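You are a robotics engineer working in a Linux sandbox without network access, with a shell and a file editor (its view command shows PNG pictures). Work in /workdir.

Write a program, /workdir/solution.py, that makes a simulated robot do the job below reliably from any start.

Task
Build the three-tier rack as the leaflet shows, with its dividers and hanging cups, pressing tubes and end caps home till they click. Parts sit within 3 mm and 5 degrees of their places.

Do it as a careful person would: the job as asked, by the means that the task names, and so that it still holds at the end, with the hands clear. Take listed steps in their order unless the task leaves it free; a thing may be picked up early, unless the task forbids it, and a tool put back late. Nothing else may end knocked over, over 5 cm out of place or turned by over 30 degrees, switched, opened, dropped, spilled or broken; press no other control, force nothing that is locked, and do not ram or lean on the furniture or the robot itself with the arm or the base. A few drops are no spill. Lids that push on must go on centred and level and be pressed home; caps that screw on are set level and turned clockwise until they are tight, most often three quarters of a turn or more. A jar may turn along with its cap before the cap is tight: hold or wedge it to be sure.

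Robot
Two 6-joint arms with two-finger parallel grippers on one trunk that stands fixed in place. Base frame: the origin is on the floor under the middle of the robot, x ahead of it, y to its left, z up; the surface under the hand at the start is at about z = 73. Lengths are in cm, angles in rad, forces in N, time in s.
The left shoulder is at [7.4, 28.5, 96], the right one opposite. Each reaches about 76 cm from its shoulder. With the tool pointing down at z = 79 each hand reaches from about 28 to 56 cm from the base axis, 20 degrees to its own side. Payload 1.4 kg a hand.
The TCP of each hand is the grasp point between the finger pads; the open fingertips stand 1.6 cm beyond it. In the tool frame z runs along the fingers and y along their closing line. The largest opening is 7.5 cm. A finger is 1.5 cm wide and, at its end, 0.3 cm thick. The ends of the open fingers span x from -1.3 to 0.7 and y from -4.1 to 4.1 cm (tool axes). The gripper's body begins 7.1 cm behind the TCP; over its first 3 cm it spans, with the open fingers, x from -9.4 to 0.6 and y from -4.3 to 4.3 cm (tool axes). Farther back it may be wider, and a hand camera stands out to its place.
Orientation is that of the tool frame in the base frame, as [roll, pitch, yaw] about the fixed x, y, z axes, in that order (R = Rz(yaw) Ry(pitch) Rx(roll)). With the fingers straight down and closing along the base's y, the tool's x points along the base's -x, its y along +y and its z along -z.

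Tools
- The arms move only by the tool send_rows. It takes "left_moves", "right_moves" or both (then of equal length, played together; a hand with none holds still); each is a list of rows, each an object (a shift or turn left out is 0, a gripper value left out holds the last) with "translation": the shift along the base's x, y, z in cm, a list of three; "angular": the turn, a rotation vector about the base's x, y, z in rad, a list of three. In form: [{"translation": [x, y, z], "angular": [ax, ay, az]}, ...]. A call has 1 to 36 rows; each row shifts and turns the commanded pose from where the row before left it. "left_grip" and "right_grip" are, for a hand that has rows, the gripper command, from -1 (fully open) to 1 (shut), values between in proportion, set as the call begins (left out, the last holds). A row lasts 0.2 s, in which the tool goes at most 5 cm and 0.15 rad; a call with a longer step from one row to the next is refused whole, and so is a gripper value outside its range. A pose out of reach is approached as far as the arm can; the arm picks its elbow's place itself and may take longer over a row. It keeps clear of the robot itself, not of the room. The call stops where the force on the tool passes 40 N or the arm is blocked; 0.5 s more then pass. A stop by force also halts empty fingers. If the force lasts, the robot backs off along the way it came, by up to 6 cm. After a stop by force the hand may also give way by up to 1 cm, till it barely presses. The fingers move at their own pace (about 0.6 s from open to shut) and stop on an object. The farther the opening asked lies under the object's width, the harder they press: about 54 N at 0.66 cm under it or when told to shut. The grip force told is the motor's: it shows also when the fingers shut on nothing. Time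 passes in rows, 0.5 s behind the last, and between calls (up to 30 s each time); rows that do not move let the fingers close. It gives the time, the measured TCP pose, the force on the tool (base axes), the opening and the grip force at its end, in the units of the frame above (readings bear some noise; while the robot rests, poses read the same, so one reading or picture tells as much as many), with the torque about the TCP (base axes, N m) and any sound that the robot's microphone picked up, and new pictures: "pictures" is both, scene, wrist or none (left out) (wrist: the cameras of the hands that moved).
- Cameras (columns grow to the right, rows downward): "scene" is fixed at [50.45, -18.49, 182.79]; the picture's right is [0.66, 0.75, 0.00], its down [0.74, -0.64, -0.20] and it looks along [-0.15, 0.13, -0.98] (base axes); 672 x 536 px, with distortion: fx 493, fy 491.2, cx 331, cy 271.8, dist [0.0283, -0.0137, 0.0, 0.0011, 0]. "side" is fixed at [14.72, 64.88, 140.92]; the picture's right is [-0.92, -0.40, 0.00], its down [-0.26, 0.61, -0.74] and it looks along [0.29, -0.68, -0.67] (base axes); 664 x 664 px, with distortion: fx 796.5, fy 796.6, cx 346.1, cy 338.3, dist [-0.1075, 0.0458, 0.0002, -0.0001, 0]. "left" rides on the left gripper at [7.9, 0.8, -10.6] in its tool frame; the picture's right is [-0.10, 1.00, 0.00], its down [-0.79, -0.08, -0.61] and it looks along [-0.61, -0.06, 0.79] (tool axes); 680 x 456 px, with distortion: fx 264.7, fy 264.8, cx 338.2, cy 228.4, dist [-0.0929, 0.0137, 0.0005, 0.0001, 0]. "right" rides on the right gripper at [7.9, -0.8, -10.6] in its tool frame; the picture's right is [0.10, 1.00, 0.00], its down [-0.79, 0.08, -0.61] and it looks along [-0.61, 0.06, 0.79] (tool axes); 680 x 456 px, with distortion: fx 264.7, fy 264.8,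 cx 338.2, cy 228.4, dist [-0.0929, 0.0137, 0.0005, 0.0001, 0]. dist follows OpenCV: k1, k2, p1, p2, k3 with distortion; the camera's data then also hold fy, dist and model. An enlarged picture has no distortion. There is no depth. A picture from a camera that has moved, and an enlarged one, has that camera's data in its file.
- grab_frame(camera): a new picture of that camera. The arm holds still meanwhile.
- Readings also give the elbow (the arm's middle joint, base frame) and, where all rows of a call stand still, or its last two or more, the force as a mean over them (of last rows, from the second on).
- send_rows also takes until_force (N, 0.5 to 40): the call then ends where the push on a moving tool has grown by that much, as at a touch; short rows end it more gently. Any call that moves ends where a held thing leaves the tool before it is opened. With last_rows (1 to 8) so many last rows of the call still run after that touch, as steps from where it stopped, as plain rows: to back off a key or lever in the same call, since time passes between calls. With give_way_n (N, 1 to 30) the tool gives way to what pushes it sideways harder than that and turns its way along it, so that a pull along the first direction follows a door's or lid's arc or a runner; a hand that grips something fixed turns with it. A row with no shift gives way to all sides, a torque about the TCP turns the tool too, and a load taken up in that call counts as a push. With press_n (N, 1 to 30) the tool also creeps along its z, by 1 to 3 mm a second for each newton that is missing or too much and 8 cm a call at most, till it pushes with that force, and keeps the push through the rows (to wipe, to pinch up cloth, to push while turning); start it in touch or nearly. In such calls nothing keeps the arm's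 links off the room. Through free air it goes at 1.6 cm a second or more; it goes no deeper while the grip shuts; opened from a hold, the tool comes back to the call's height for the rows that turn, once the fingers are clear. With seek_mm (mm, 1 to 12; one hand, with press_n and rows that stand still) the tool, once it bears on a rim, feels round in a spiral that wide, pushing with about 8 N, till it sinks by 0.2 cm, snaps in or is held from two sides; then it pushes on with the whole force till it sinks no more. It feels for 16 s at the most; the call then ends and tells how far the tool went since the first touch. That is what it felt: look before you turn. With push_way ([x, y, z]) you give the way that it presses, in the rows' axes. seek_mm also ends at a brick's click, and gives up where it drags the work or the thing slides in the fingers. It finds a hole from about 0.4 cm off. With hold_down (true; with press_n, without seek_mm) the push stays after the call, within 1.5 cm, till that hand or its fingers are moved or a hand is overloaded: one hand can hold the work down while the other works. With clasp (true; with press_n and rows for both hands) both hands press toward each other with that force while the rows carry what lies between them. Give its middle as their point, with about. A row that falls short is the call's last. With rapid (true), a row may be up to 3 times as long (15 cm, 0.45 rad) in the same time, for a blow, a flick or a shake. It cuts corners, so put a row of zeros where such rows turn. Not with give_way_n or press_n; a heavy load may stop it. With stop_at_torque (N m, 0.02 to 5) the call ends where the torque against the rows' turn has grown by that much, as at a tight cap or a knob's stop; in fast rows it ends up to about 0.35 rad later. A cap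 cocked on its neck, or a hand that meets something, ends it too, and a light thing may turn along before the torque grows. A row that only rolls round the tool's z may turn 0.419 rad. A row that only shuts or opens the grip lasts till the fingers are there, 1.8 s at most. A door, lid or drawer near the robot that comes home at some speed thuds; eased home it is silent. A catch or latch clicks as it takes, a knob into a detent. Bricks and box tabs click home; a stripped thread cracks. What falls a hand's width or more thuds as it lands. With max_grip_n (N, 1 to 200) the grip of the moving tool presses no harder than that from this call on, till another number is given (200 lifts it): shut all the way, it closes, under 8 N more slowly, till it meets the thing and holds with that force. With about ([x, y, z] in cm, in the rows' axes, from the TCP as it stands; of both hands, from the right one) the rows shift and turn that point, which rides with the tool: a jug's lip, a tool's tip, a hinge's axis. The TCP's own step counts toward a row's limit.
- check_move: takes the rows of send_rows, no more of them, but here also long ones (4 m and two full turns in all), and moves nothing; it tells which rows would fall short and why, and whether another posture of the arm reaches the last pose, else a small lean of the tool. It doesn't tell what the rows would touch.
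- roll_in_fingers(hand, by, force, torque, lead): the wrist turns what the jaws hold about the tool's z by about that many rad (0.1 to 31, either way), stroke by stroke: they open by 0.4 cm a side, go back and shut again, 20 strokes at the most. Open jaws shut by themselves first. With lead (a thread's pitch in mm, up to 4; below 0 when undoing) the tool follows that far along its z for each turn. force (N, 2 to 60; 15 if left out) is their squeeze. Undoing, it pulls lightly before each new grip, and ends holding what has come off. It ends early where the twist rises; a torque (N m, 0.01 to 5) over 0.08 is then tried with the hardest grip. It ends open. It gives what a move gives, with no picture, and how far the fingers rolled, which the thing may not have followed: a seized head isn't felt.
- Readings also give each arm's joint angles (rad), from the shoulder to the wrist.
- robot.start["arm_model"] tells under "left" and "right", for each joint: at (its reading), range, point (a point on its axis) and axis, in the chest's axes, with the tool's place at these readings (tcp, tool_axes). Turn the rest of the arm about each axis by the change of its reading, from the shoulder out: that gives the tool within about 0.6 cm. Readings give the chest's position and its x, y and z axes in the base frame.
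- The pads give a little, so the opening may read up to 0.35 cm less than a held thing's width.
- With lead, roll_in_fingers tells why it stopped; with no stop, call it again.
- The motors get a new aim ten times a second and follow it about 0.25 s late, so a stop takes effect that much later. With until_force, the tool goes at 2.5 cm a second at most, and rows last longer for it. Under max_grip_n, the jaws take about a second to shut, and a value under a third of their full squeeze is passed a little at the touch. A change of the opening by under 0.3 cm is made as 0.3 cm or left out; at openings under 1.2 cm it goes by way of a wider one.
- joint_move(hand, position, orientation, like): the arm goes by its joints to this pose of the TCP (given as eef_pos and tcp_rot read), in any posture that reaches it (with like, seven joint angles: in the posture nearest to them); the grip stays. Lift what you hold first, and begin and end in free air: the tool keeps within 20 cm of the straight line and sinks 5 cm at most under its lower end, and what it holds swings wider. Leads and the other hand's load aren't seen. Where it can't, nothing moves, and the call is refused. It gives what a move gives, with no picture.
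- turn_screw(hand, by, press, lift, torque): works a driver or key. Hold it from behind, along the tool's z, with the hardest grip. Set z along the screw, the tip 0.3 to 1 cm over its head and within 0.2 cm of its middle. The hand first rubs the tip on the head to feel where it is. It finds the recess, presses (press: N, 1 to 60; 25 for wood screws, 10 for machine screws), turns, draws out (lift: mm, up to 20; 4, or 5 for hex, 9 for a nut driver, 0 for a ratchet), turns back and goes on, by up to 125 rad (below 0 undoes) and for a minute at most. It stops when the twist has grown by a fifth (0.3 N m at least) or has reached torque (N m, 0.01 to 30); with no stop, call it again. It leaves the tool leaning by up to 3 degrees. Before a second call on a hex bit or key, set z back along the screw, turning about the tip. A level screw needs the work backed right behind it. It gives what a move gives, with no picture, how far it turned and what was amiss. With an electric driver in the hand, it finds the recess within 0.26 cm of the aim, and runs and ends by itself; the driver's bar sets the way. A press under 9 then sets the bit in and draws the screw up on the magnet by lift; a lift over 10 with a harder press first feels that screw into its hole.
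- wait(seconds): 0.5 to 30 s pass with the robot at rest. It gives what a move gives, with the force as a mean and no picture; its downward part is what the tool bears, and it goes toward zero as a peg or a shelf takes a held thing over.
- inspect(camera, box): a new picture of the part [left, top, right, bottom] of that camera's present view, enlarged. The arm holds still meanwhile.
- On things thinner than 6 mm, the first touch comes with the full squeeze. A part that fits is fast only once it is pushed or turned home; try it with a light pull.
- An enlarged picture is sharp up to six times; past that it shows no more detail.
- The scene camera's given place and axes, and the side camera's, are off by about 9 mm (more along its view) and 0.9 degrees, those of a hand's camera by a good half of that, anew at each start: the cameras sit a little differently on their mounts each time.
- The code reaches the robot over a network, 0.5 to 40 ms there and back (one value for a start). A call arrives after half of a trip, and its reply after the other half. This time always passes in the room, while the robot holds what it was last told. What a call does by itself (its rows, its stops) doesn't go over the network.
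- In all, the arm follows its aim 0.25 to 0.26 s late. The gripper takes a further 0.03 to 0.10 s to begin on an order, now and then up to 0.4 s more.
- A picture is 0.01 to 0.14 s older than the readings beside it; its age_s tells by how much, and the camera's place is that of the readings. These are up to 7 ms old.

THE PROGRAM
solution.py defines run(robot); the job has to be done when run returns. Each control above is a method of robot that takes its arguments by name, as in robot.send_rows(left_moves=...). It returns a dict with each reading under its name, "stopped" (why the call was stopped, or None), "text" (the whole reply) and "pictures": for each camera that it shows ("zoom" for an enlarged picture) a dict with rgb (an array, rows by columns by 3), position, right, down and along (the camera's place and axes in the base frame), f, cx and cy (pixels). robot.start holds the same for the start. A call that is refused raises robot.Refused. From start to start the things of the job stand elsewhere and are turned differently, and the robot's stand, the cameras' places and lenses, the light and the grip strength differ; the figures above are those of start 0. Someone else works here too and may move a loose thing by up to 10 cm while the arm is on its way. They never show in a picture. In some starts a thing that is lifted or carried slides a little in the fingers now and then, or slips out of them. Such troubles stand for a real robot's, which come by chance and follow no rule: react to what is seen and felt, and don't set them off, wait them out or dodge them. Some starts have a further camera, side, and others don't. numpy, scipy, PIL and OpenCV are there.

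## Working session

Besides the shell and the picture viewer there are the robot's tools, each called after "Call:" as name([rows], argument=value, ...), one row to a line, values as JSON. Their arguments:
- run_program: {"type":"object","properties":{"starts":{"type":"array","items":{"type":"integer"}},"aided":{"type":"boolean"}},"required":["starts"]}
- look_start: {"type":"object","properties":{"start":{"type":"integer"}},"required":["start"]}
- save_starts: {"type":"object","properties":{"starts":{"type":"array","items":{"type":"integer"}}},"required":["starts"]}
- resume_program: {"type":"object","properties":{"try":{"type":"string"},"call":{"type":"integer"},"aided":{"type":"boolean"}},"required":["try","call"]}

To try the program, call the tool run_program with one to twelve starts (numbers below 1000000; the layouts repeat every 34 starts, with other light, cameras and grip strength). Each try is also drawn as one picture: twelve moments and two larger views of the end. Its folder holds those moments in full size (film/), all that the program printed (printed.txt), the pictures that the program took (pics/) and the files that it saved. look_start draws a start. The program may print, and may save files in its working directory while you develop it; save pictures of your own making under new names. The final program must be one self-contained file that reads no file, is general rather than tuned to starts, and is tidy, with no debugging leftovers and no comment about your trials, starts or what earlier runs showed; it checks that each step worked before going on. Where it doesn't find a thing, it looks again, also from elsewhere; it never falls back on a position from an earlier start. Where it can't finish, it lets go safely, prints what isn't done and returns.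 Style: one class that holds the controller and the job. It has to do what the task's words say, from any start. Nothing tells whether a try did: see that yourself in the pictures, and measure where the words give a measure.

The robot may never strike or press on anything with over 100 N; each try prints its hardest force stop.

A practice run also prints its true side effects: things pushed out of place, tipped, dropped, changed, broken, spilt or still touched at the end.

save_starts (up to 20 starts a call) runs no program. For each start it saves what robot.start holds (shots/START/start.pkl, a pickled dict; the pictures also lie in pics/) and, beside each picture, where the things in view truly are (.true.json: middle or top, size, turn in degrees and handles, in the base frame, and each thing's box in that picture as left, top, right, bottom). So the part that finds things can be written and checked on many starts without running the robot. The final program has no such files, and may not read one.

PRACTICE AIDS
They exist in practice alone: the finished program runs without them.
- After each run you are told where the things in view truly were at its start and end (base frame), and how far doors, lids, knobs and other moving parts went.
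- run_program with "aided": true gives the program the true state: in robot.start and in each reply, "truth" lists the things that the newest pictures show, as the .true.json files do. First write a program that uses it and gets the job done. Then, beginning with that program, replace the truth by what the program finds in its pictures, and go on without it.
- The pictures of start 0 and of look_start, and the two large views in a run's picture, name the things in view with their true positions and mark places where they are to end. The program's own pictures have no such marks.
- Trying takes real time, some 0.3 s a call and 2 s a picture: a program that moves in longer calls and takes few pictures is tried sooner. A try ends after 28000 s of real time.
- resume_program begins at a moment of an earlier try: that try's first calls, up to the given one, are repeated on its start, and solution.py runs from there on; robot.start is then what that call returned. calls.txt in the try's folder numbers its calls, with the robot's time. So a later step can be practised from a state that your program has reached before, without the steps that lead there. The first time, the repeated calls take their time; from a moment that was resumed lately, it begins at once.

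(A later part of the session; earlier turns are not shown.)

View /workdir/runs/032_start216/film.png

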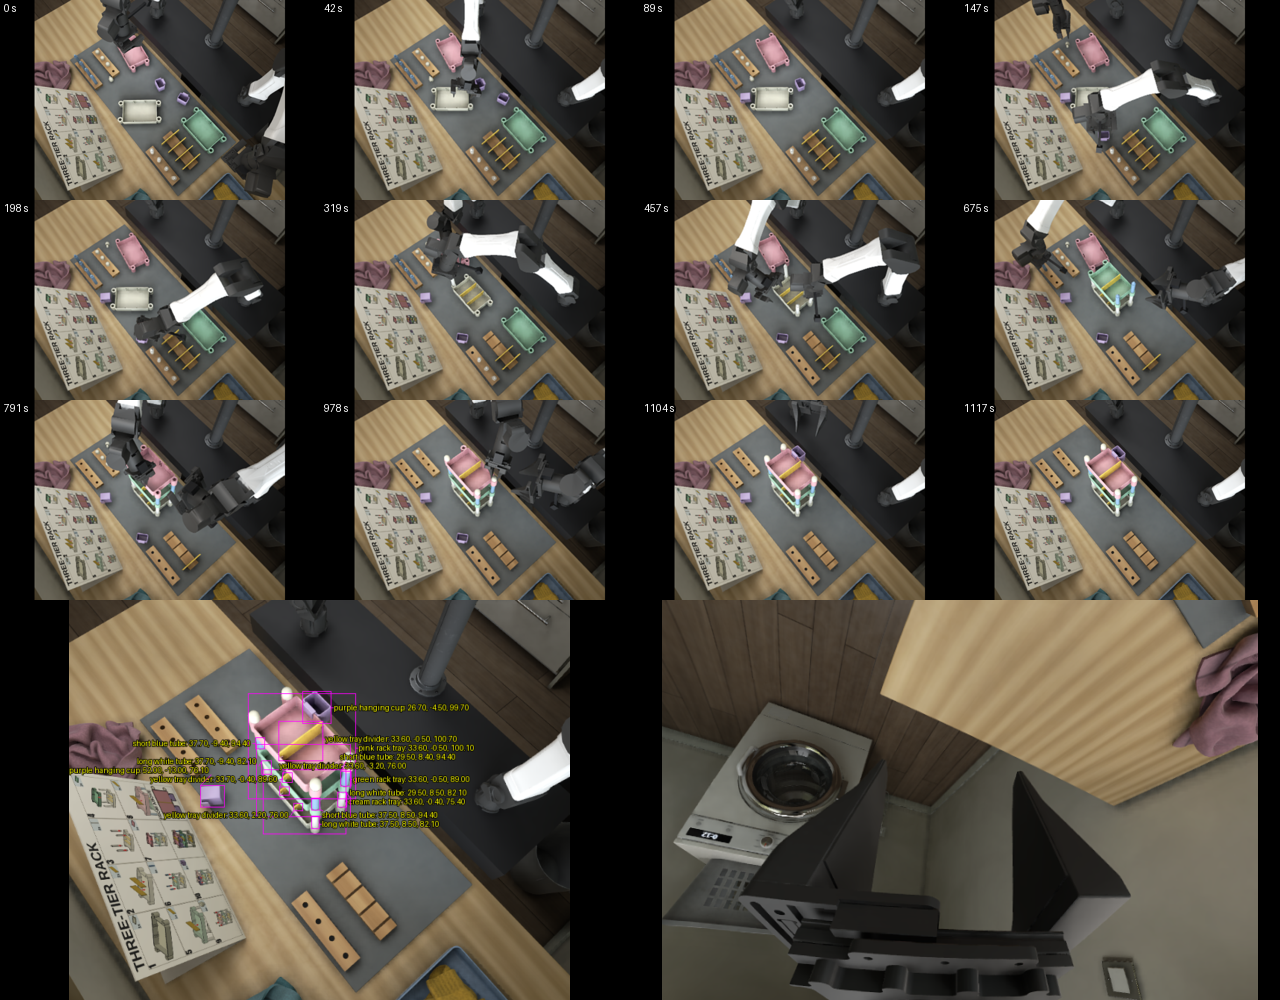

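```bash
cd /workdir && cat dev/src/g_job.py
```

```text
    # ------------------------------------------------------------ choosing grasps and views

    def effort(self, arm, tools, openings, obstacles):
        """How awkward each tool pose is to come to and to leave; infinite where it can't be done."""
        poses = np.stack([tools, tools @ pose((0, 0, -BACK)), shifted(tools, BACK * UP)])
        q = inverse(arm, poses.reshape(-1, 4, 4)).reshape(3, -1, 6)
        worst = strain(arm, q).max(0)
        cost = np.where((worst < 1 + 0.15 * self.variety) & (abs(q - q[0]).max((0, 2)) < 1), 2 * worst, np.inf)
        points, opening = hand_skin(arm.side)
        for angles in q[:2]:
            good = np.flatnonzero(cost < np.inf)
            for i in np.array_split(good, len(good) // 200 + 1) if len(good) else ():
                hand = points + opening * openings[i, None, None]
                room = self.room(arm, angles[i], hand, obstacles, 0.07 - 0.03 * self.variety)
                cost[i] += np.where(room > 0, 1.5 * np.exp(-room.clip(0) / 0.5), np.inf)
        return cost

    def options(self, arm, part, poses, holds, extra=()):
        """For each pose of a part and each grasp, the least effort of an arm and the tool pose for it."""
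        tools = np.array(poses)[:, None] @ part.turns[:, None, None] @ holds.tools
        openings = np.broadcast_to(holds.openings, tools.shape[:3]).ravel()
        obstacles = self.obstacles(arm, part, other=False) + list(extra)
        cost = self.effort(arm, tools.reshape(-1, 4, 4), openings, obstacles).reshape(tools.shape[:3])
        best = cost.argmin(0), *np.indices(cost.shape[1:])
        return cost[best], tools[best]

    def holds(self, arm, part):
        """The grasps that an arm has or can get on a part, with their effort and their present tool poses."""
        if part.parent is arm:
            return Record(tools=inv(part.local)[None], widths=[arm.width], openings=[arm.opening], costs=np.zeros(1),
                          bars=0, starts=[self.where(arm)])
        (cost,), (starts,) = self.options(arm, part, [self.where(part)], part.grasps)
        cost += part.grasps.costs + self.variety * self.rng.random(len(cost))
        fields = dict(vars(part.grasps), costs=cost, starts=starts)
        return Record(**{name: values[cost < np.inf] for name, values in fields.items()})

    def moves(self, part, goals, seating=True):
        """For each goal, the best way of taking a part there with one grasp; a spare one won't do for seating."""
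        best = [Record(cost=np.inf)] * len(goals)
        for arm in [part.parent] if part.parent.bias is not None else self.arms:
            holds = self.holds(arm, part)
            if len(holds.costs) == 0:
                continue
            costs, tools = self.options(arm, part, goals, holds)
            for k, cost in enumerate(costs + holds.costs + (holds.bars if seating else 0)):
                i = cost.argmin()
                if cost[i] < best[k].cost:
                    best[k] = Record(cost=cost[i], arm=arm, part=part, tool=holds.tools[i], width=holds.widths[i],
                                     opening=holds.openings[i], start=inv(self.where(part)) @ holds.starts[i],
                                     goal=tools[k, i] @ inv(holds.tools[i]))
        return best

    def taking(self, part, extra):
        """The least effort of taking a part where it is, with some more obstacles."""
        return min((self.options(arm, part, [self.where(part)], part.grasps, extra)[0] + part.grasps.costs).min()
                   for arm in self.arms)

    def onward(self, part, spots, goal, extra=()):
        """The effort of taking a part from each spot to the goal; high if that needs a further stop."""
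        best = np.full(len(spots), np.inf)
        for arm in self.arms:
            taking = self.options(arm, part, spots, part.grasps, extra)[0] + part.grasps.costs
            placing = self.options(arm, part, [goal], part.grasps, extra)[0] + part.grasps.bars
            best = np.minimum(best, (taking + np.minimum(placing, 10)).min(1))
        return best

    def spots(self, part, rest, extra):
        """Random poses in which a part can rest on the mat, each with how tight it is there."""
        places = self.rng.uniform(-1, 1, (2000, 3)) * (*MAT, np.pi)
        spots = np.array([pose((x, y, 0), yaw * UP) for x, y, yaw in places]) @ rest
        spots = spots[(abs(carried(spots, part.shape.box)[..., :2]) < np.subtract(MAT, 1)).all((1, 2))]
        spots = self.where(self.table) @ spots
        others = [(self.where(p), p.shape) for p in self.parts if p is not part] + list(extra)
        room = clearance(carried(spots, part.skin[::3]), others, 4).min(1)
        keep = np.flatnonzero(room > np.clip(room.max() - 1, 1, 2.6))[:800 // len(part.turns)]
        return spots[keep], (4 - room[keep]) / 2

    def stopover(self, part, goal=None, extra=()):
        """A move to a free spot on the mat from which the part can go on to the goal."""
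        for rest in part.rests:
            spots, costs = self.spots(part, rest, extra)
            moves = self.moves(part, spots, False) if len(spots) else []
            costs += [move.cost for move in moves]
            best = [i for i in np.argsort(costs)[:200 // len(part.turns) + 20] if costs[i] < np.inf]
            costs = costs[best]
            if best and goal is not None:
                costs += self.onward(part, spots[best], goal, extra)
            if (costs < np.inf).any():
                return moves[best[costs.argmin()]]
        if self.variety > 0.8 and part.parent is self.table:
            self.lose(part)
        raise RuntimeError(f"no grasp takes the {part.name} to its place")

    def watch(self, arm, points, busy=()):
        """Takes a hand's camera to where it sees the points, clear of the busy shapes."""
        middle, count = points.mean(0), 1500
        bearing = np.arctan2(*(middle - arm.points[0])[1::-1])
        tools = np.array([downward(yaw, tilt) @ pose(turn=(lean, 0, 0)) for yaw, tilt, lean in
                          self.rng.uniform((bearing - 1.5, -0.3, -0.3), (bearing + 1.5, 1.5, 0.3), (count, 3))])
        sight = self.rng.triangular(20, 20, 48, (count, 1)) * (tools[:, :3, :3] @ unit(np.array([-0.35, 0, 1])))
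        tools[:, :3, 3] = middle - sight - tools[:, :3, :3] @ arm.mount[:3, 3]
        tools = np.r_[[self.where(arm)], tools]
        q, obstacles = inverse(arm, tools), self.obstacles(arm) + list(busy)
        good = np.flatnonzero(strain(arm, q) < 0.7)[:600]
        good = good[self.room(arm, q[good], self.bulk(arm), obstacles) > 2.9][:100]
        things = self.obstacles(self.other(arm), other=False) + self.robot_shapes(self.other(arm))
        across = unit(np.cross(middle - self.where(self.other(arm).eye)[:3, 3], UP))
        scores = []
        for i in good:
            back = inv(tools[i] @ arm.eye.local)
            X = apply(back, points)
            seen = (abs(project(arm.eye.view, X) / arm.eye.view.size - 0.5) < 0.45).all(1) & (X[:, 2] > 5)
            own = tools[i], hand_shape(OPEN, arm.side)
            seen &= ~hidden(X, [(back @ T, body.solids[:8]) for T, body in [own]]
                            + [(back @ T, body.solids) for T, body in things])
            scores.append(seen.mean() + 0.4 * abs(across @ unit(middle - inv(back)[:3, 3]))
                          - norm(X.mean(0)) / 100 + (0.1 - self.variety) * (i == 0))
        return any(i == 0 or self.drive(arm, q[i]) for i in good[np.argsort(scores)[::-1][:3]])

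    # ------------------------------------------------------------ handling

    def pick(self, move):
        """Takes the part of a move, unless it is held already."""
        arm, part = move.arm, move.part
        if arm.load is part:
            return
        arm.opening = move.opening
        self.grip(arm, arm.opening)
        self.travel(arm, self.where(part) @ move.start @ pose((0, 0, -BACK)))
        shown = [p for p in self.parts if p is part.parent] + [part]
        for back in (2.5, 0):
            self.loosen(part, (0.1, 0.1, 0.02, 0.003, 0.003, 0.01))
            seen = self.look(arm.eye, *shown)
            if not seen[-1] and back:
                self.lose(part if seen[0] else self.root(part))
                raise RuntimeError(f"the {part.name} is not where it was")
            T = self.where(part) @ move.start @ pose((0, 0, -back))
            if not back:
                self.trim(arm)
            miss = self.glide(arm, T)
        if norm(miss) > 0.7:
            raise RuntimeError(f"the fingers do not get to the {part.name}")
        self.settle(arm, T, np.eye(3), 0.25, 2)
        miss = (inv(self.where(arm)) @ T)[:3, 3] * (1, 0, 1)
        self.grip(arm, 0)
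        if not max(move.width - 0.4, 0.08) < arm.width < move.width + 0.3:
            raise RuntimeError(f"the fingers missed the {part.name}")
        self.put(part, arm, shifted(inv(move.tool), miss), GRIPPED)
        arm.load, arm.hold = part, arm.width
        self.withdraw(arm)
        self.look(arm.eye, part)

    def release(self, arm, base):
        part, arm.load = arm.load, None
        self.attach(part, base)
        self.loosen(part, (0.1, 0.1, 0.1, 0.02, 0.02, 0.02))
        self.withdraw(arm)

    def shift(self, move):
        """Takes a part to another spot on the mat."""
        self.pick(move)
        arm, part = move.arm, move.part
        self.travel(arm, shifted(move.goal @ inv(part.local), 3 * UP))
        self.look(arm.eye, part)
        self.glide(arm, shifted(move.goal @ inv(part.local), UP))
        self.trim(arm)
        self.glide(arm, shifted(move.goal @ inv(part.local), -0.15 * UP), pace=0.3)
        self.release(arm, self.table)
        self.put(part, self.table, inv(self.where(self.table)) @ move.goal, 2 * np.array(RESTING))
        if not self.look(arm.eye, part)[0]:
            self.lose(part)
            raise RuntimeError(f"the {part.name} is not where it was put")

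    def fetch(self, name, goal, favourite=None):
        """The best move of such a part to the goal, after turning it on the mat if need be."""
        def rank(part):
            way = goal[:3, 3] - self.where(part)[:3, 3]
            return norm(way) > 1.5, part is not favourite, norm(way[:2])

        parts = sorted([arm.load for arm in self.arms if arm.load] or self.named(name), key=rank)
        for _ in range(3 * bool(parts)):
            for part in parts:
                move, = self.moves(part, [goal])
                if move.cost < np.inf:
                    return move
            self.shift(self.stopover(parts[0], goal))
        raise RuntimeError(f"no grasp takes the {name} to its place" if parts else f"no {name} is to be found")

    def seated(self, arm, base, seat, way=np.eye(4)):
        """The tool pose at which the load is in its seat, or at a pose on its way there."""
        return self.where(base) @ seat @ way @ inv(arm.load.local)

    def approach(self, arm, base, seat):
        """Brings the load over its seat, and the other hand's camera to where it sees both."""
        part, other = arm.load, self.other(arm)
        self.travel(arm, shifted(self.seated(arm, base, seat, part.way[0]), 1.8 * UP))
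        lowest = part.skin[part.skin[:, 2] < part.skin[:, 2].min() + 2.5]
        points = apply(self.where(base) @ seat @ part.way[0], lowest[self.rng.permutation(len(lowest))[:40]])
        tools = self.seated(arm, base, seat) @ raised(0, -BACK)
        self.grip(other, OPEN)
        self.watch(other, points, [body for q in inverse(arm, tools) for body in self.robot_shapes(arm, q)])

    def line_up(self, arm, base, seat):
        """Looks at the load and its seat from two sides, and moves till the one is over the other."""
        part = arm.load
        mates = [p for p in self.parts if p is base or p.parent is base and p.name.endswith("tube")]
        self.loosen(self.base, (0.1, 0.1, 0, 0, 0, 0.01))
        for _ in range(4):
            seen = np.any([self.look(each.eye, *mates, part) for each in (arm, self.other(arm))], 0)
            if not seen[:-1].any():
                self.lose(self.base)
                raise RuntimeError("the rack is not where it was")
            if not seen[-1]:
                raise RuntimeError(f"the {part.name} does not show in the fingers")
            T = self.seated(arm, base, seat, part.way[0])
            if norm(gap(T, self.where(arm))[0] * (1, 1, 0.5)) < 0.25:
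                return
            if self.glide(arm, T, pace=0.6)[2] > 0.9:
                raise RuntimeError(f"something is in the {part.name}'s way")
            self.trim(arm)

    def lead_in(self, arm, base, seat, aside):
        """Leads the load into its seat, aiming a little aside; tells whether it got past the rim."""
        part = arm.load
        axes = (self.where(base) @ seat)[:3, :part.tight]
        way = [shifted(self.seated(arm, base, seat, step), axes @ aside[:part.tight]) for step in part.way]
        self.settle(arm, way[0], axes)
        for T in way[1:]:
            if self.glide(arm, T, pace=0.3)[2] > 0.7 and T is not way[-1]:
                return False
        for _ in range(5 * (part.name == "cup")):
            for each in self.arms:
                self.look(each.eye, base, part)
            if self.settle(arm, self.seated(arm, base, seat, part.way[-1]), axes, 0.07):
                break
        return True

    def press(self, arm, base, seat):
        """Pushes the load down, ever harder till it clicks; tells whether it is deep in its seat."""
        part, point, home = arm.load, (self.where(base) @ seat)[:3, 3], self.seated(arm, base, seat)
        down = unit(0.08 * unit((self.where(base)[:3, 3] - point) * (1, 1, 0)) * (part.force > 0) - UP)
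        height = gap(home, self.where(arm))[0][2]
        if height < 0.45 and part.name == "cup":
            return True
        arm.sag = np.zeros(6)
        with suppress(RuntimeError):
            for force in np.arange(3, part.force + 4, 2.5):
                self.push(arm, shifted(home, max(height, 0) * UP), point, force * down)
                height = gap(home, self.where(arm))[0][2]
                if self.clicked or height > 0.8 and force > 5 or height < -1.2:
                    break
        self.push(arm, shifted(home, max(height, 0) * UP), point, 2 * self.clicked * down)
        return -1.2 < height < 0.5

    def regrip(self, arm, base, seat):
        """Takes the load higher up while it stands in its seat, lest the fingers bear on the rim."""
        part = arm.load
        self.grip(arm, arm.opening)
        self.glide(arm, shifted(self.seated(arm, base, seat), 0.55 * UP))
        self.grip(arm, 0)
        self.put(part, arm, inv(self.where(arm)) @ self.where(base) @ seat @ pose(0.15 * UP), GRIPPED)
        if arm.width < arm.hold / 2:
            self.release(arm, base)
            raise RuntimeError(f"the fingers missed the {part.name}")

    def go_home(self, arm, base, seat, aside):
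        """One go at setting the load into its seat; tells whether it is home."""
        clicks, self.clicked = arm.load.force > 0, False
        try:
            deep = self.lead_in(arm, base, seat, aside) and self.press(arm, base, seat)
            if deep and clicks and not self.clicked:
                self.note("REGRIP", arm.load.name)
                self.regrip(arm, base, seat)
                self.press(arm, base, seat)
        except RuntimeError:
            if not (clicks and self.clicked and arm.load):
                raise
        return self.clicked if clicks else deep

    def insert(self, arm, base, seat):
        """Sets the load into its seat and lets go; each further go aims farther round it, and against the drift."""
        part, turn, drift = arm.load, self.rng.uniform(0, 2 * np.pi), np.zeros(2)
        self.approach(arm, base, seat)
        for go in range(5):
            self.line_up(arm, base, seat)
            aside = 0.1 * go ** 0.5 * np.array([np.cos(turn + 2.4 * go), np.sin(turn + 2.4 * go)])
            if self.go_home(arm, base, seat, aside - drift):
                part.done = part.force > 0
                self.release(arm, base)
                if part.done and not self.clicked:
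                    part.done = False
                    raise RuntimeError(f"the {part.name} has come loose")
                return
            if not part.force:
                drift += 0.7 * np.clip((inv(self.where(base) @ seat) @ self.where(part))[:2, 3] - aside, -0.3, 0.3)
            self.note("AGAIN", part.name, drift)
            self.glide(arm, shifted(self.seated(arm, base, seat, part.way[0]), 0.8 * UP), pace=0.6)
            self.loosen(part, np.multiply(SLIPPED, 0.3))
        raise RuntimeError(f"the {part.name} does not go in")

    def shows_seated(self, eye, part):
        """Whether a picture shows a part where it is thought to be, and no better askew."""
        view = self.portrait(eye, [part.parent, part])
        if view is None or not self.refine(view, part.parent):
            return False
        fit, wide = self.fit(view, part), self.fit(view, part, part, ASKEW)
        if fit is None or fit.quality < 0.6 or wide and better(wide, fit) > 0.15:
            return False
        self.update(fit.H, fit.info, fit.pull, fit.floor)
        return True

    def check(self, part, seat, eyes):
        """Makes sure by sight that a part sits in its seat; a cup may also be off along its wall."""
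        part.done = False
        self.put(part, part.parent, seat, (0.04, 0.04, 0.04, 0.01, 0.01, 0.005))
        self.cov[part.slot.start, part.slot.start] += 0.06 * (part.name == "cup")
        for arm in [None] + self.arms:
            if arm:
                self.watch(arm, apply(self.where(part), part.skin[::5]))
                eyes = [arm.eye, self.other(arm).eye]
            if any([self.shows_seated(eye, part) for eye in eyes]):
                off = (inv(seat) @ part.local)[0, 3]
                self.note("seated", part.name, eyes[0].name, self.where(part.parent)[1, 0] * np.array([seat[0, 3], off * seat[0, 0]]), gap(seat, part.local)[0][1:])
                if abs(off) > 0.17 + self.variety / 15:
                    part.lead -= 0.6 * off
                    raise RuntimeError(f"the {part.name} sits {abs(off):.1f} cm beside its place")
                part.done = True
                return
        self.loosen(part, ASKEW)
        if not any([self.look(each.eye, part.parent, part)[1] for each in self.arms]):
            self.lose(part)
        raise RuntimeError(f"the {part.name} does not sit in its place")

    def install(self, name, base, seat, favourite=None):
        """Brings a part of that name into a seat of the base, unless one has clicked in there."""
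        part = self.occupant(base, seat)
        if part and part.done:
            return part
        move = self.fetch(name, self.where(base) @ seat, favourite)
        arm, part, seat = move.arm, move.part, inv(self.where(base)) @ move.goal
        self.pick(move)
        self.insert(arm, base, seat @ pose((part.lead, 0, 0)))
        if not part.done:
            self.check(part, seat, [arm.eye, self.other(arm).eye])
        self.put(part, base, seat, SEATED)
        return part

    def recover(self):
        """Gets the hands clear, gives up a grasp that keeps failing, and looks for what is missing."""
        for arm in self.arms:
            if arm.load and arm.width < arm.hold / 2:
                self.lose(arm.load)
                arm.load = None
            if self.room(arm, (arm.q + arm.bias)[None], self.bulk(arm), self.obstacles(arm))[0] < 1.2:
                with suppress(RuntimeError):
                    self.withdraw(arm)
            if arm.load and arm.load.name != "divider" and self.variety > 1:
                with suppress(RuntimeError):
                    self.shift(self.stopover(arm.load))
        self.search_everywhere()
        if self.base in self.missing and self.base.done:
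            raise RuntimeError("the rack is not to be found")

    def attempt(self, step, *args):
        """Runs a step; after trouble it recovers and tries again, with more and more variety."""
        for count in range(ATTEMPTS):
            self.variety = 2 * count / ATTEMPTS
            try:
                if count:
                    self.recover()
                return step(*args)
            except self.troubles as error:
                self.note("TROUBLE", repr(error))
                if count == ATTEMPTS - 1:
                    raise error

    # ------------------------------------------------------------ the job

    def named(self, name):
        return [part for part in self.parts if part.name == name and not part.done]

    def choose_site(self):
        """Where on the mat's near side the rack stands free and both arms reach its top."""
        mat = self.where(self.table)
        sites = np.array([pose((max(mat[0, 3] - MAT[0] + 7.5, 34), y, mat[2, 3]), np.pi / 2 * UP)
                          for y in mat[1, 3] + np.arange(-30, 30)])
        others = [(self.where(part), part.shape) for part in self.parts if part.name not in ("cream tray", "cup")]
        room = clearance(carried(sites, self.base.skin[::3]), others, 5).min(1)
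        return sites[(abs(sites[:, 1, 3] + 1) + 2 * np.exp(3 - room)).argmin()]

    def clear_site(self, site):
        """Moves loose parts away that the rack would hem in."""
        rack = [fence(site, (-11, -6.4, 0), (11, 6.4, 3 * TRAY_HEIGHT + 18.5))]
        top = site @ pose((0, 0, 2 * TRAY_HEIGHT + 17.5))
        goals = {"cup": top @ HOOKS[0], "cap": top @ pose((*SOCKETS[-1], TRAY_HEIGHT))}
        for arm in self.arms:
            if arm.load:
                self.shift(self.stopover(arm.load, extra=rack * (arm.load is not self.base)))
        for part in self.named("cup") + [cap for cap in self.named("cap") if cap.parent is self.table]:
            free, hemmed = (self.taking(part, extra) for extra in ([], rack))
            near = clearance(apply(self.where(part), part.skin), rack).min() < 1.7
            if near and not self.base.done or hemmed > free + (1.5 if self.base.done else 0.3):
                self.shift(self.stopover(part, goals[part.name], rack))

    def lay_base(self):
        site = self.choose_site()
        self.clear_site(site)
        self.shift(self.fetch("cream tray", site))
        self.base.done = True

    def install_lying(self, name, base, seats):
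        """Brings each such part that lies on the mat to the seat that is easiest for it."""
        for part in self.named(name):
            if part.parent is self.table:
                free = [seat for seat in seats if not self.occupant(base, seat)]
                costs = [move.cost for move in self.moves(part, self.where(base) @ free)]
                if min(costs) < np.inf:
                    self.attempt(self.install, name, base, free[np.argmin(costs)], part)

    def merge_top(self, tray):
        """Makes one shape of the top tray, its caps and the tubes under it, which fits more surely."""
        posts = [part for part in self.parts if part.name in ("cap", "blue tube")]
        pieces = [(self.relative(part, tray)[0][:3, 3], part.shape) for part in [tray] + posts]
        tray.shape = shape([body.edges + np.r_[place, np.zeros(7), place] for place, body in pieces],
                           *(s.points + place for place, body in pieces for s in body.solids))
        self.parts = [part for part in self.parts if part not in posts]

    def check_cups(self, tray, seats):
        """Checks both cups from above with the hands clear; one that was found off its place is hung anew."""
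        cups = [self.install("cup", tray, seat) for seat in seats]
        for arm in self.arms:
            self.park(arm)
        for cup, seat in zip(cups, seats):
            self.check(cup, seat, [self.scene])

    def build(self):
        """The leaflet's steps in their order."""
        self.attempt(self.survey)
        self.attempt(self.count_parts)
        self.attempt(self.lay_base)
        self.attempt(self.clear_site, self.where(self.base))
        base = self.base
        for ribs, post, length, tray in (((-2.7, 2.7), "white tube", 10, "green tray"),
                                         ([0], "blue tube", 7.5, "pink tray"), ([0], "cap", 0, None)):
            for x in ribs:
                self.attempt(self.install, "divider", base, pose((x, 0, TRAY_FLOOR)))
            seats = [pose((*socket, TRAY_HEIGHT)) for socket in SOCKETS]
            shoulder = self.arms[post != "white tube"].points[0]
            self.install_lying(post, base, seats)
            for seat in sorted(seats, key=lambda seat: -norm((self.where(base) @ seat)[:3, 3] - shoulder)):
                self.attempt(self.install, post, base, seat)
            if tray:
                base = self.attempt(self.install, tray, base, pose((0, 0, TRAY_HEIGHT + length)))
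        self.merge_top(base)
        seats = pose(turn=np.pi * UP * (self.where(base)[0, 1] > 0)) @ HOOKS
        for seat in seats:
            self.attempt(self.install, "cup", base, seat)
        self.attempt(self.check_cups, base, seats)

    def lower(self, arm):
        """Lowers the load till it touches something, and lets go."""
        T = self.where(arm)
        height = apply(T, self.bulk(arm))[:, 2].min() - self.where(self.table)[2, 3]
        aims = self.aim_for(arm, np.array([shifted(T, -depth * UP) for depth in np.linspace(0, height, 36)]))
        with suppress(RuntimeError):
            self.send(arm, aims[strain(arm, aims) < strain(arm, aims[0]) + 1.3], until_force=10)
        self.release(arm, self.table)

    def finish(self):
        """Lays down what a hand still holds, on a free spot if it can, and takes both hands aside."""
        for arm in self.arms:
            with suppress(*self.troubles):
                if arm.load:
                    self.shift(self.stopover(arm.load))
            with suppress(*self.troubles):
                if arm.load:
                    self.lower(arm)
        for arm in self.arms:
            with suppress(*self.troubles):
                self.park(arm)

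    def run(self):
        try:
            self.build()
        except self.troubles as error:
            undone = [part.name for part in self.nodes if part.name in self.kit and "holder" not in part.name
                      and not part.done]
            print(f"Stopped, as {error}. Not in place: {', '.join(undone)}.")
        self.finish()


def run(robot):
    RackBuilder(robot).run()
```

```bash
cd /workdir && awk '$2>=28 && $2<=150' runs/032_start216/log.txt | grep -vE "TEXT stops|locate cap|fit scene (cap|holder|divider|blue|white)" | cut -c1-260 | head -70
```

```text
  36    37    fit right pink tray n 813 q 0.92 s 2.6 blur 31.6 [-0.26   1.714 -0.081  0.021  0.009 -0.044]
  39    42    fit right cream tray n 718 q 0.23 s 2.7 blur 7.1 [ 0.548  0.237  0.835  0.009 -0.007 -0.004]
  39    42    fitW right cream tray n 658 q 0.34 s 5.4 blur 12.9 [1.495 3.907 0.135 0.007 0.011 0.177]
  41    49 SURVEY missing []
  41    49 PICK cup right [26.069 10.676 77.868] z [-0.113  0.325 -0.939] strain 0.0 cost 0.63 w 0.25 to [ 49.026 -14.159  73.592   0.      0.     -0.557]
  42    50   grip right 2.25 -> 2.27 0.0
  46    59    fit right cup n 392 q 0.79 s 3.4 blur 15.8 [ 1.736  0.657  0.145  0.002 -0.015 -0.   ]
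  46    59    fitW right cup n 392 q 0.79 s 2.1 blur 31.2 [ 1.734  0.661  0.138  0.002 -0.014  0.001]
  47    61   glide right miss [-0.072 -0.033  0.22 ] F [-0. -2. -0.] dq [  1.   4.   2. -10.   6.   2.]
  48    61    fit right cup n 391 q 0.76 s 0.9 blur 5.1 [ 0.119  0.032 -0.053  0.001 -0.005  0.005]
  48    61    fitW right cup n 391 q 0.76 s 0.6 blur 27.0 [ 0.124  0.038 -0.056  0.001 -0.005  0.008]
  49    62   glide right miss [ 0.244  0.154 -0.095] F [ 0.  2. -0.] dq [-0.  1.  5. -3.  1. -0.]
  50    63   glide right miss [ 0.082 -0.004 -0.259] F [0. 1. 0.] dq [ 1. -8. 11. -6.  3.  0.]
  51    64   glide right miss [-0.039 -0.059 -0.165] F [-0.  2. -0.] dq [ 0. -7.  4.  0.  2. -1.]
  52    65   grip right 0 -> 0.22 51.0
  53    67   glide right miss [ 0.004 -0.084 -0.302] F [-1. -0. -1.] dq [ 1. -5. -5.  5. -0.  2.]
  54    67    fit right cup n 319 q 0.83 s 1.4 blur 6.8 [ 0.295  0.045 -0.077  0.009 -0.025 -0.006]
  57    75    fit right cup n 327 q 0.79 s 0.7 blur 3.1 [ 0.079  0.024 -0.072 -0.     0.006 -0.002]
  57    75    fitW right cup n 327 q 0.79 s 0.6 blur 13.4 [ 0.079  0.026 -0.074  0.     0.006 -0.002]
  58    76   glide right miss [0.098 0.121 2.015] F [ 0.  2. 10.] dq [ -2.  39.  19. -48.   1.   4.]
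  59    79   glide right miss [0.152 0.104 2.901] F [-3. -1. 20.] dq [ -2.  97.  27. -80.   4.  18.]
  61    80 TROUBLE RuntimeError('the right arm was stopped (stopped in row 1 (right hand): the force on the tool passed its limit at 40 N (the readings are from after the stop); the commanded pose is now the measured one)')
  61    80   grip right 2.25 -> 2.2 0.0
  62    82   glide right miss [-0.215 -0.18  -0.344] F [-0. -0. -1.] dq [ 3. -3. -9.  3.  5.  4.]
  62    82 PICK cup left [27.923 -2.489 77.345] z [ 0.    -0.002 -1.   ] strain 0.0 cost 0.42 w 5.0 to [49.641 12.26  73.544  0.     0.    -0.641]
  63    83   grip left 7.0 -> 6.98 0.1
  68    96    fit left cup n 399 q 0.87 s 1.0 blur 8.9 [ 0.186  0.061  0.116  0.005 -0.001 -0.002]
  69    98   glide left miss [0.193 0.034 0.105] F [-0.  0.  0.] dq [ 1.  6. -5.  7. -8. -1.]
  70    98    fit left cup n 399 q 0.78 s 1.1 blur 5.1 [ 0.084 -0.112  0.022  0.     0.     0.002]
  70    98    fitW left cup n 399 q 0.79 s 0.2 blur 29.3 [ 0.09  -0.113  0.022 -0.    -0.001  0.003]
  70    98    fitW left cup n 399 q 0.81 s 0.3 blur 25.3 [ 0.014  0.078  0.177  0.021  0.012 -0.004]
  71    99   glide left miss [-0.002  0.039 -0.072] F [-1.  1.  2.] dq [ 3.  3. -5.  9. -7.  1.]
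  72   101   grip left 0 -> 4.93 51.1
  73   102   glide left miss [ 0.053  0.155 -0.439] F [ 0. -0. -0.] dq [ 2. -6. -9. 13. -3. -0.]
  74   102    fit left cup n 387 q 0.70 s 0.8 blur 7.7 [ 0.029 -0.055  0.103 -0.007  0.002  0.   ]
  74   102    fitW left cup n 387 q 0.71 s 0.7 blur 16.8 [ 0.031 -0.056  0.1   -0.007  0.001  0.   ]
  77   109    fit left cup n 376 q 0.70 s 0.7 blur 3.4 [-0.009  0.007 -0.108  0.001  0.    -0.   ]
  77   109    fitW left cup n 387 q 0.69 s 0.4 blur 15.2 [ 0.003 -0.05  -0.141 -0.01  -0.002  0.002]
  78   110   glide left miss [0.024 0.08  0.046] F [-4.  2.  0.] dq [ 4.  6. -8.  7.  7.  3.]
  79   112   glide left miss [0.116 0.003 0.125] F [-1.  1.  2.] dq [ 6.  6. -3.  3.  8.  6.]
  80   112   grip left 7.0 -> 7.02 0.0
  81   115   glide left miss [-0.022  0.155 -0.565] F [ 0.  1. -1.] dq [  3. -11.  -3.   6.   0.   1.]
  82   115    fit left cup n 399 q 0.87 s 0.8 blur 17.2 [ 0.14   0.245 -0.104 -0.003 -0.003  0.002]
  82   115 PICK cap right [ 44.086 -20.738  75.692] z [ 0.252 -0.06  -0.966] strain 0.0 cost 4.935 w 2.1 to [ 33.23  -38.973  74.581   1.67    0.828  -1.67 ]
  83   116   grip right 3.0 -> 3.02 0.0
  86   123    fit right cap n 84 q 0.79 s 3.1 blur 9.1 [ 0.373  0.662 -0.256 -0.007  0.001  0.006]
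  86   123    fitW right cap n 84 q 0.76 s 1.2 blur 28.6 [ 0.371  0.662 -0.257 -0.01   0.001  0.001]
  86   123    fitW right cap n 90 q 0.79 s 1.2 blur 23.7 [ 0.387  0.658 -0.249 -0.01  -0.002 -0.001]
  87   125   glide right miss [-0.049  0.085  0.188] F [-0. -0.  0.] dq [-4.  5. -0. -3. -5. -7.]
  88   125    fit right cap n 115 q 0.64 s 1.5 blur 4.8 [ 0.174 -0.004 -0.135 -0.001 -0.001  0.   ]
  88   125    fitW right cap n 115 q 0.64 s 0.5 blur 26.8 [ 0.168 -0.002 -0.139 -0.001  0.     0.   ]
  88   125    fitW right cap n 116 q 0.64 s 0.3 blur 22.4 [ 0.173 -0.003 -0.137 -0.001  0.     0.   ]
  89   126   glide right miss [-0.047 -0.24  -0.108] F [-1. -0.  1.] dq [ 1.  6. -7.  3. -1. -3.]
  90   128   glide right miss [ 0.108 -0.028 -0.058] F [-2. -0. -1.] dq [ 2.  5. -9. 10. -1.  1.]
  91   128   grip right 0 -> 1.94 51.4
  92   130   glide right miss [-0.147 -0.128 -0.377] F [ 0.  0. -1.] dq [  2. -10.  -1.   1.   1.   2.]
  93   130    fit right cap n 117 q 0.74 s 0.7 blur 6.7 [-0.082 -0.02   0.071 -0.003  0.012 -0.001]
  93   130    fitW right cap n 117 q 0.74 s 0.5 blur 14.5 [-0.089 -0.02   0.067 -0.004  0.016 -0.001]
  97   141    fit right cap n 117 q 0.73 s 0.3 blur 2.9 [-0.004 -0.005 -0.008 -0.002  0.    -0.   ]
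  97   141    fitW right cap n 117 q 0.77 s 0.3 blur 13.2 [ 0.008 -0.006 -0.003 -0.002  0.002 -0.   ]
  98   142   glide right miss [-0.08   0.053  0.069] F [-0.  1.  0.] dq [-1.  3.  1. -7. -1.  3.]
  99   144   glide right miss [ 0.118 -0.136  0.074] F [ 1. -0.  1.] dq [  1.   2.   7. -11.  -2.   4.]
 100   145   grip right 3.0 -> 2.95 0.1
 101   147   glide right miss [-0.11   0.129 -0.135] F [ 1. -0. -1.] dq [-2. -5.  0. -4.  0. -3.]
 102   147    fit right cap n 132 q 0.84 s 0.4 blur 17.3 [ 0.07   0.134  0.118 -0.004  0.001  0.001]
 102   147 PICK cream tray right [37.7    6.907 76.53 ] z [ 0.218  0.261 -0.94 ] strain 0.0 cost 0.315 w 0.25 to [34.    -0.837 73.544 -0.     0.     1.571]
 103   148   grip right 2.25 -> 2.27 0.0
```

```bash
cd /workdir && cat dev/src/d_parts.py
```

```text
# ---------------------------------------------------------------- the kit

HOOKS = [pose((x, 7.2, TRAY_HEIGHT - 4.62), np.pi * UP) for x in (-4, 4)]
ON_SIDE = [(0, 90, 0)]


def grasps(places, yaws, tilts, width, deep=0.3, cost=0.0, turn=(0, 0, 0), play=2.0):
    """(tool pose, width, opening, cost) for each place, which lies deep beyond the TCP."""
    return [(pose(place, np.multiply(turn, DEG)) @ downward(yaw * DEG, tilt * DEG) @ pose((0, 0, -deep)),
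             width, width + play, cost + ((tilt - 15) / 60) ** 2)
            for place, yaw, tilt in product(places, yaws, tilts)]


def resting(body, *turns):
    """The poses in which a body lies on the mat's origin, one for each rotation vector in degrees."""
    poses = [pose(turn=np.multiply(turn, DEG)) for turn in turns]
    return np.array([shifted(T, -np.r_[apply(T, body.centre)[:2], apply(T, body.points)[:, 2].min()]) for T in poses])


def kind(body, turns, holds, way, force, rests=((0, 0, 0),), ribs=(), tight=2, spare=()):
    """A kind of part.

    turns are the poses in which it looks the same, and holds its grasps; the
    spare ones only serve to move it about. It goes into its seat through the
    poses of way, and clicks at less than force if that is not zero. On that
    way it needs a fine aim along its first tight axes. By itself it lies on
    the mat as the first of rests has it, and after a fall as any of them.
    """
    points, opening = hand_skin(1)
    own = [(np.eye(4), body), *ribs]
    holds = [(*hold, bar) for group, bar in ((holds, 0), (spare, np.inf)) for hold in group
             if clearance(apply(hold[0], points + opening * (hold[1] + 1.2)), own).min() > 0.3]
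    fields = zip(("tools", "widths", "openings", "costs", "bars"), map(np.array, zip(*holds)))
    return dict(shape=body, skin=skin(body.points, 1.0), turns=np.array(turns), way=way, force=force,
                rests=resting(body, *rests), tight=tight, grasps=Record(**dict(fields)))


def spins(count):
    return [pose(turn=UP * 2 * np.pi * k / count) for k in range(count)]


def raised(*heights):
    return [pose(height * UP) for height in heights]


def tray_kind(ribs, between):
    """It is taken by an end wall, or by a long wall between the dividers' ribs."""
    tilts = range(-20, 51, 10)
    holds = grasps([(7.875, 0, 2.7)], (90, -90), tilts, 0.25)
    for x, (sign, yaw) in product(between, ((1, 0), (-1, 180))):
        holds += grasps([(sign * x, 5.375, 2.7)], [yaw], tilts, 0.25, cost=abs(x) / 10)
    ribs = [fence(pose((x, 5, 0)), (-0.55, -1, 0), (0.55, 0.3, 3.4)) for x in ribs]
    return kind(tray_shape(), spins(2), holds, raised(1.9, 0.2), 0, ribs=ribs)


def tube_kind(length):
    holds = grasps([(0, 0, length - 2)], [0], range(-60, 91, 10), 1.6)
    holds += grasps([(0, 0, length - 2), (0, 0, length / 2)], [0], range(-90, 91, 10), 1.6, 1.05, 1.0)
    return kind(tube_shape(length), spins(24), holds, raised(2.1, 0.6), 22, ON_SIDE)


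def cap_kind():
    """It is taken by its head; lying in a tight spot, also with little play, by its two ends or near its peg."""
    holds, spare = [], []
    for tilt in range(-50, 91, 10):
        low = 0.6 * np.cos(tilt * DEG) + 0.6 * abs(np.sin(tilt * DEG))
        holds += grasps([(0, 0, 0.3 + low)], [0], [tilt], 2.1, 1.0)
        holds += grasps([(0, 0, 0.3 + low)], [0], [tilt], 2.1, 1.15, 1.5, play=0.9) if tilt > 20 else []
    for play, cost in (2, 1), (0.9, 2):
        spare += grasps([(0, 0, 0.3)], (0, 180), [0], 3.0, 1.15, cost, (90, 0, 0), play)
        spare += grasps([(0, 0, 0.1)], [0], (-100, -90, -75, 75, 90, 100), 2.1, 1.15, cost + 1, play=play)
    return kind(cap_shape(), spins(24), holds, raised(1.8, 0.4), 22, ON_SIDE, spare=spare)


def divider_kind():
    """It has little play, so one corner goes in first and feels for the wall."""
    holds = grasps([(0, 0, 3)], [90], range(-30, 61, 10), 0.4)
    holds += grasps([(0, -2.5, 3)], [90], range(20, 61, 10), 0.4, cost=0.5)
    way = [pose((0, -y, z), (tilt * DEG, 0, 0)) @ pose((0, 5.15, 0)) for y, z, tilt in
           ((5.0, 3.8, 8), (5.0, 2.0, 8), (5.5, 2.0, 8), (5.5, 1.9, 0), (5.25, 0.2, 0))]
    return kind(slab_shape(0.2, 5.15, 4, 0.03), spins(2), holds, way, 0, ON_SIDE, tight=1)


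def cup_kind():
    """It is taken across its body or by a wall; after a fall, aslant so that the hand can turn it up."""
    tilts, spare = range(-30, 61, 10), grasps([(0, -1.575, 4.2)], (0, 180), (46, 54), 0.25, cost=1.5)
    slants = (36, 4.2, 1.5), (44, 4.2, 1.5), (53, 4.2, 1.5), (75, 1.6, 3), (100, 1.6, 3), (128, 0.7, 2), (140, 0.7, 2)
    for side, sign, (tilt, z, cost) in product((1, -1), (1, -1), slants):
        spare += grasps([(0, 1.05 * side, z)], [-90 * side * sign], [sign * tilt], 5.0, cost=cost)
        spare += grasps([(2 * side, 0, min(z, 2.4))], [90 + 90 * side * sign], [sign * tilt], 3.38, cost=cost)
    holds = grasps([(0, -0.3, 3.5)], (90, -90), tilts, 5.0)
    for sign in (1, -1):
        holds += grasps([(-0.6 * sign, -1.575, 4.0)], [90 - 90 * sign], tilts, 0.25, cost=0.5)
        holds += grasps([(x, -0.35 * sign, 4.0) for x in (2.385, -2.385)], [90 * sign], tilts, 0.25, 0.9, 1.0)
    way = [pose(place) for place in ((0, -1.2, 2.3), (0, 0.25, 2.3), (0, 0.25, 0.7), (0, -0.05, 0.2))]
    rests = (0, 0, 0), (90, 0, 0), (0, 90, 0), (0, -90, 0), (-76.6, 0, 0), (174.5, 0, 0)
    return kind(cup_shape(), spins(1), holds, way, 0, rests, tight=1, spare=spare)


def holder_kind(a, height, floor, turn, carries):
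    """Its edges leave out what its four parts may hide."""
    body, places = slab_shape(a, 9.2, height), np.array([-6.9, -2.3, 2.3, 6.9])
    body.edges = body.edges[abs(body.edges[:, 1, None] - places).min(1) > 1]
    return dict(shape=body, turns=spins(2), rests=resting(body, (0, 0, 0)), carries=carries,
                slots=np.array([pose((0, y, floor), turn * UP) for y in places]))


def kit():
    """Each kind of part with its number and its tint, in the order in which to look for them."""
    upper = tray_kind([0], (2.8, -3.6))
    return {"green tray": (1, "green", upper), "pink tray": (1, "pink", upper),
            "cream tray": (1, PALE, tray_kind((-2.7, 2.7), [-0.5])), "cup": (2, "purple", cup_kind()),
            "holder": (3, "wood", holder_kind(2.2, 1.8, 1.8, 0, ["white tube", "blue tube", "cap"])),
            "divider holder": (1, "wood yellow", holder_kind(2.5, 1.6, 0.6, np.pi / 2, ["divider"])),
            "divider": (4, "yellow", divider_kind()), "blue tube": (4, "blue", tube_kind(7.5)),
            "white tube": (4, PALE, tube_kind(10)), "cap": (4, PALE, cap_kind())}
```

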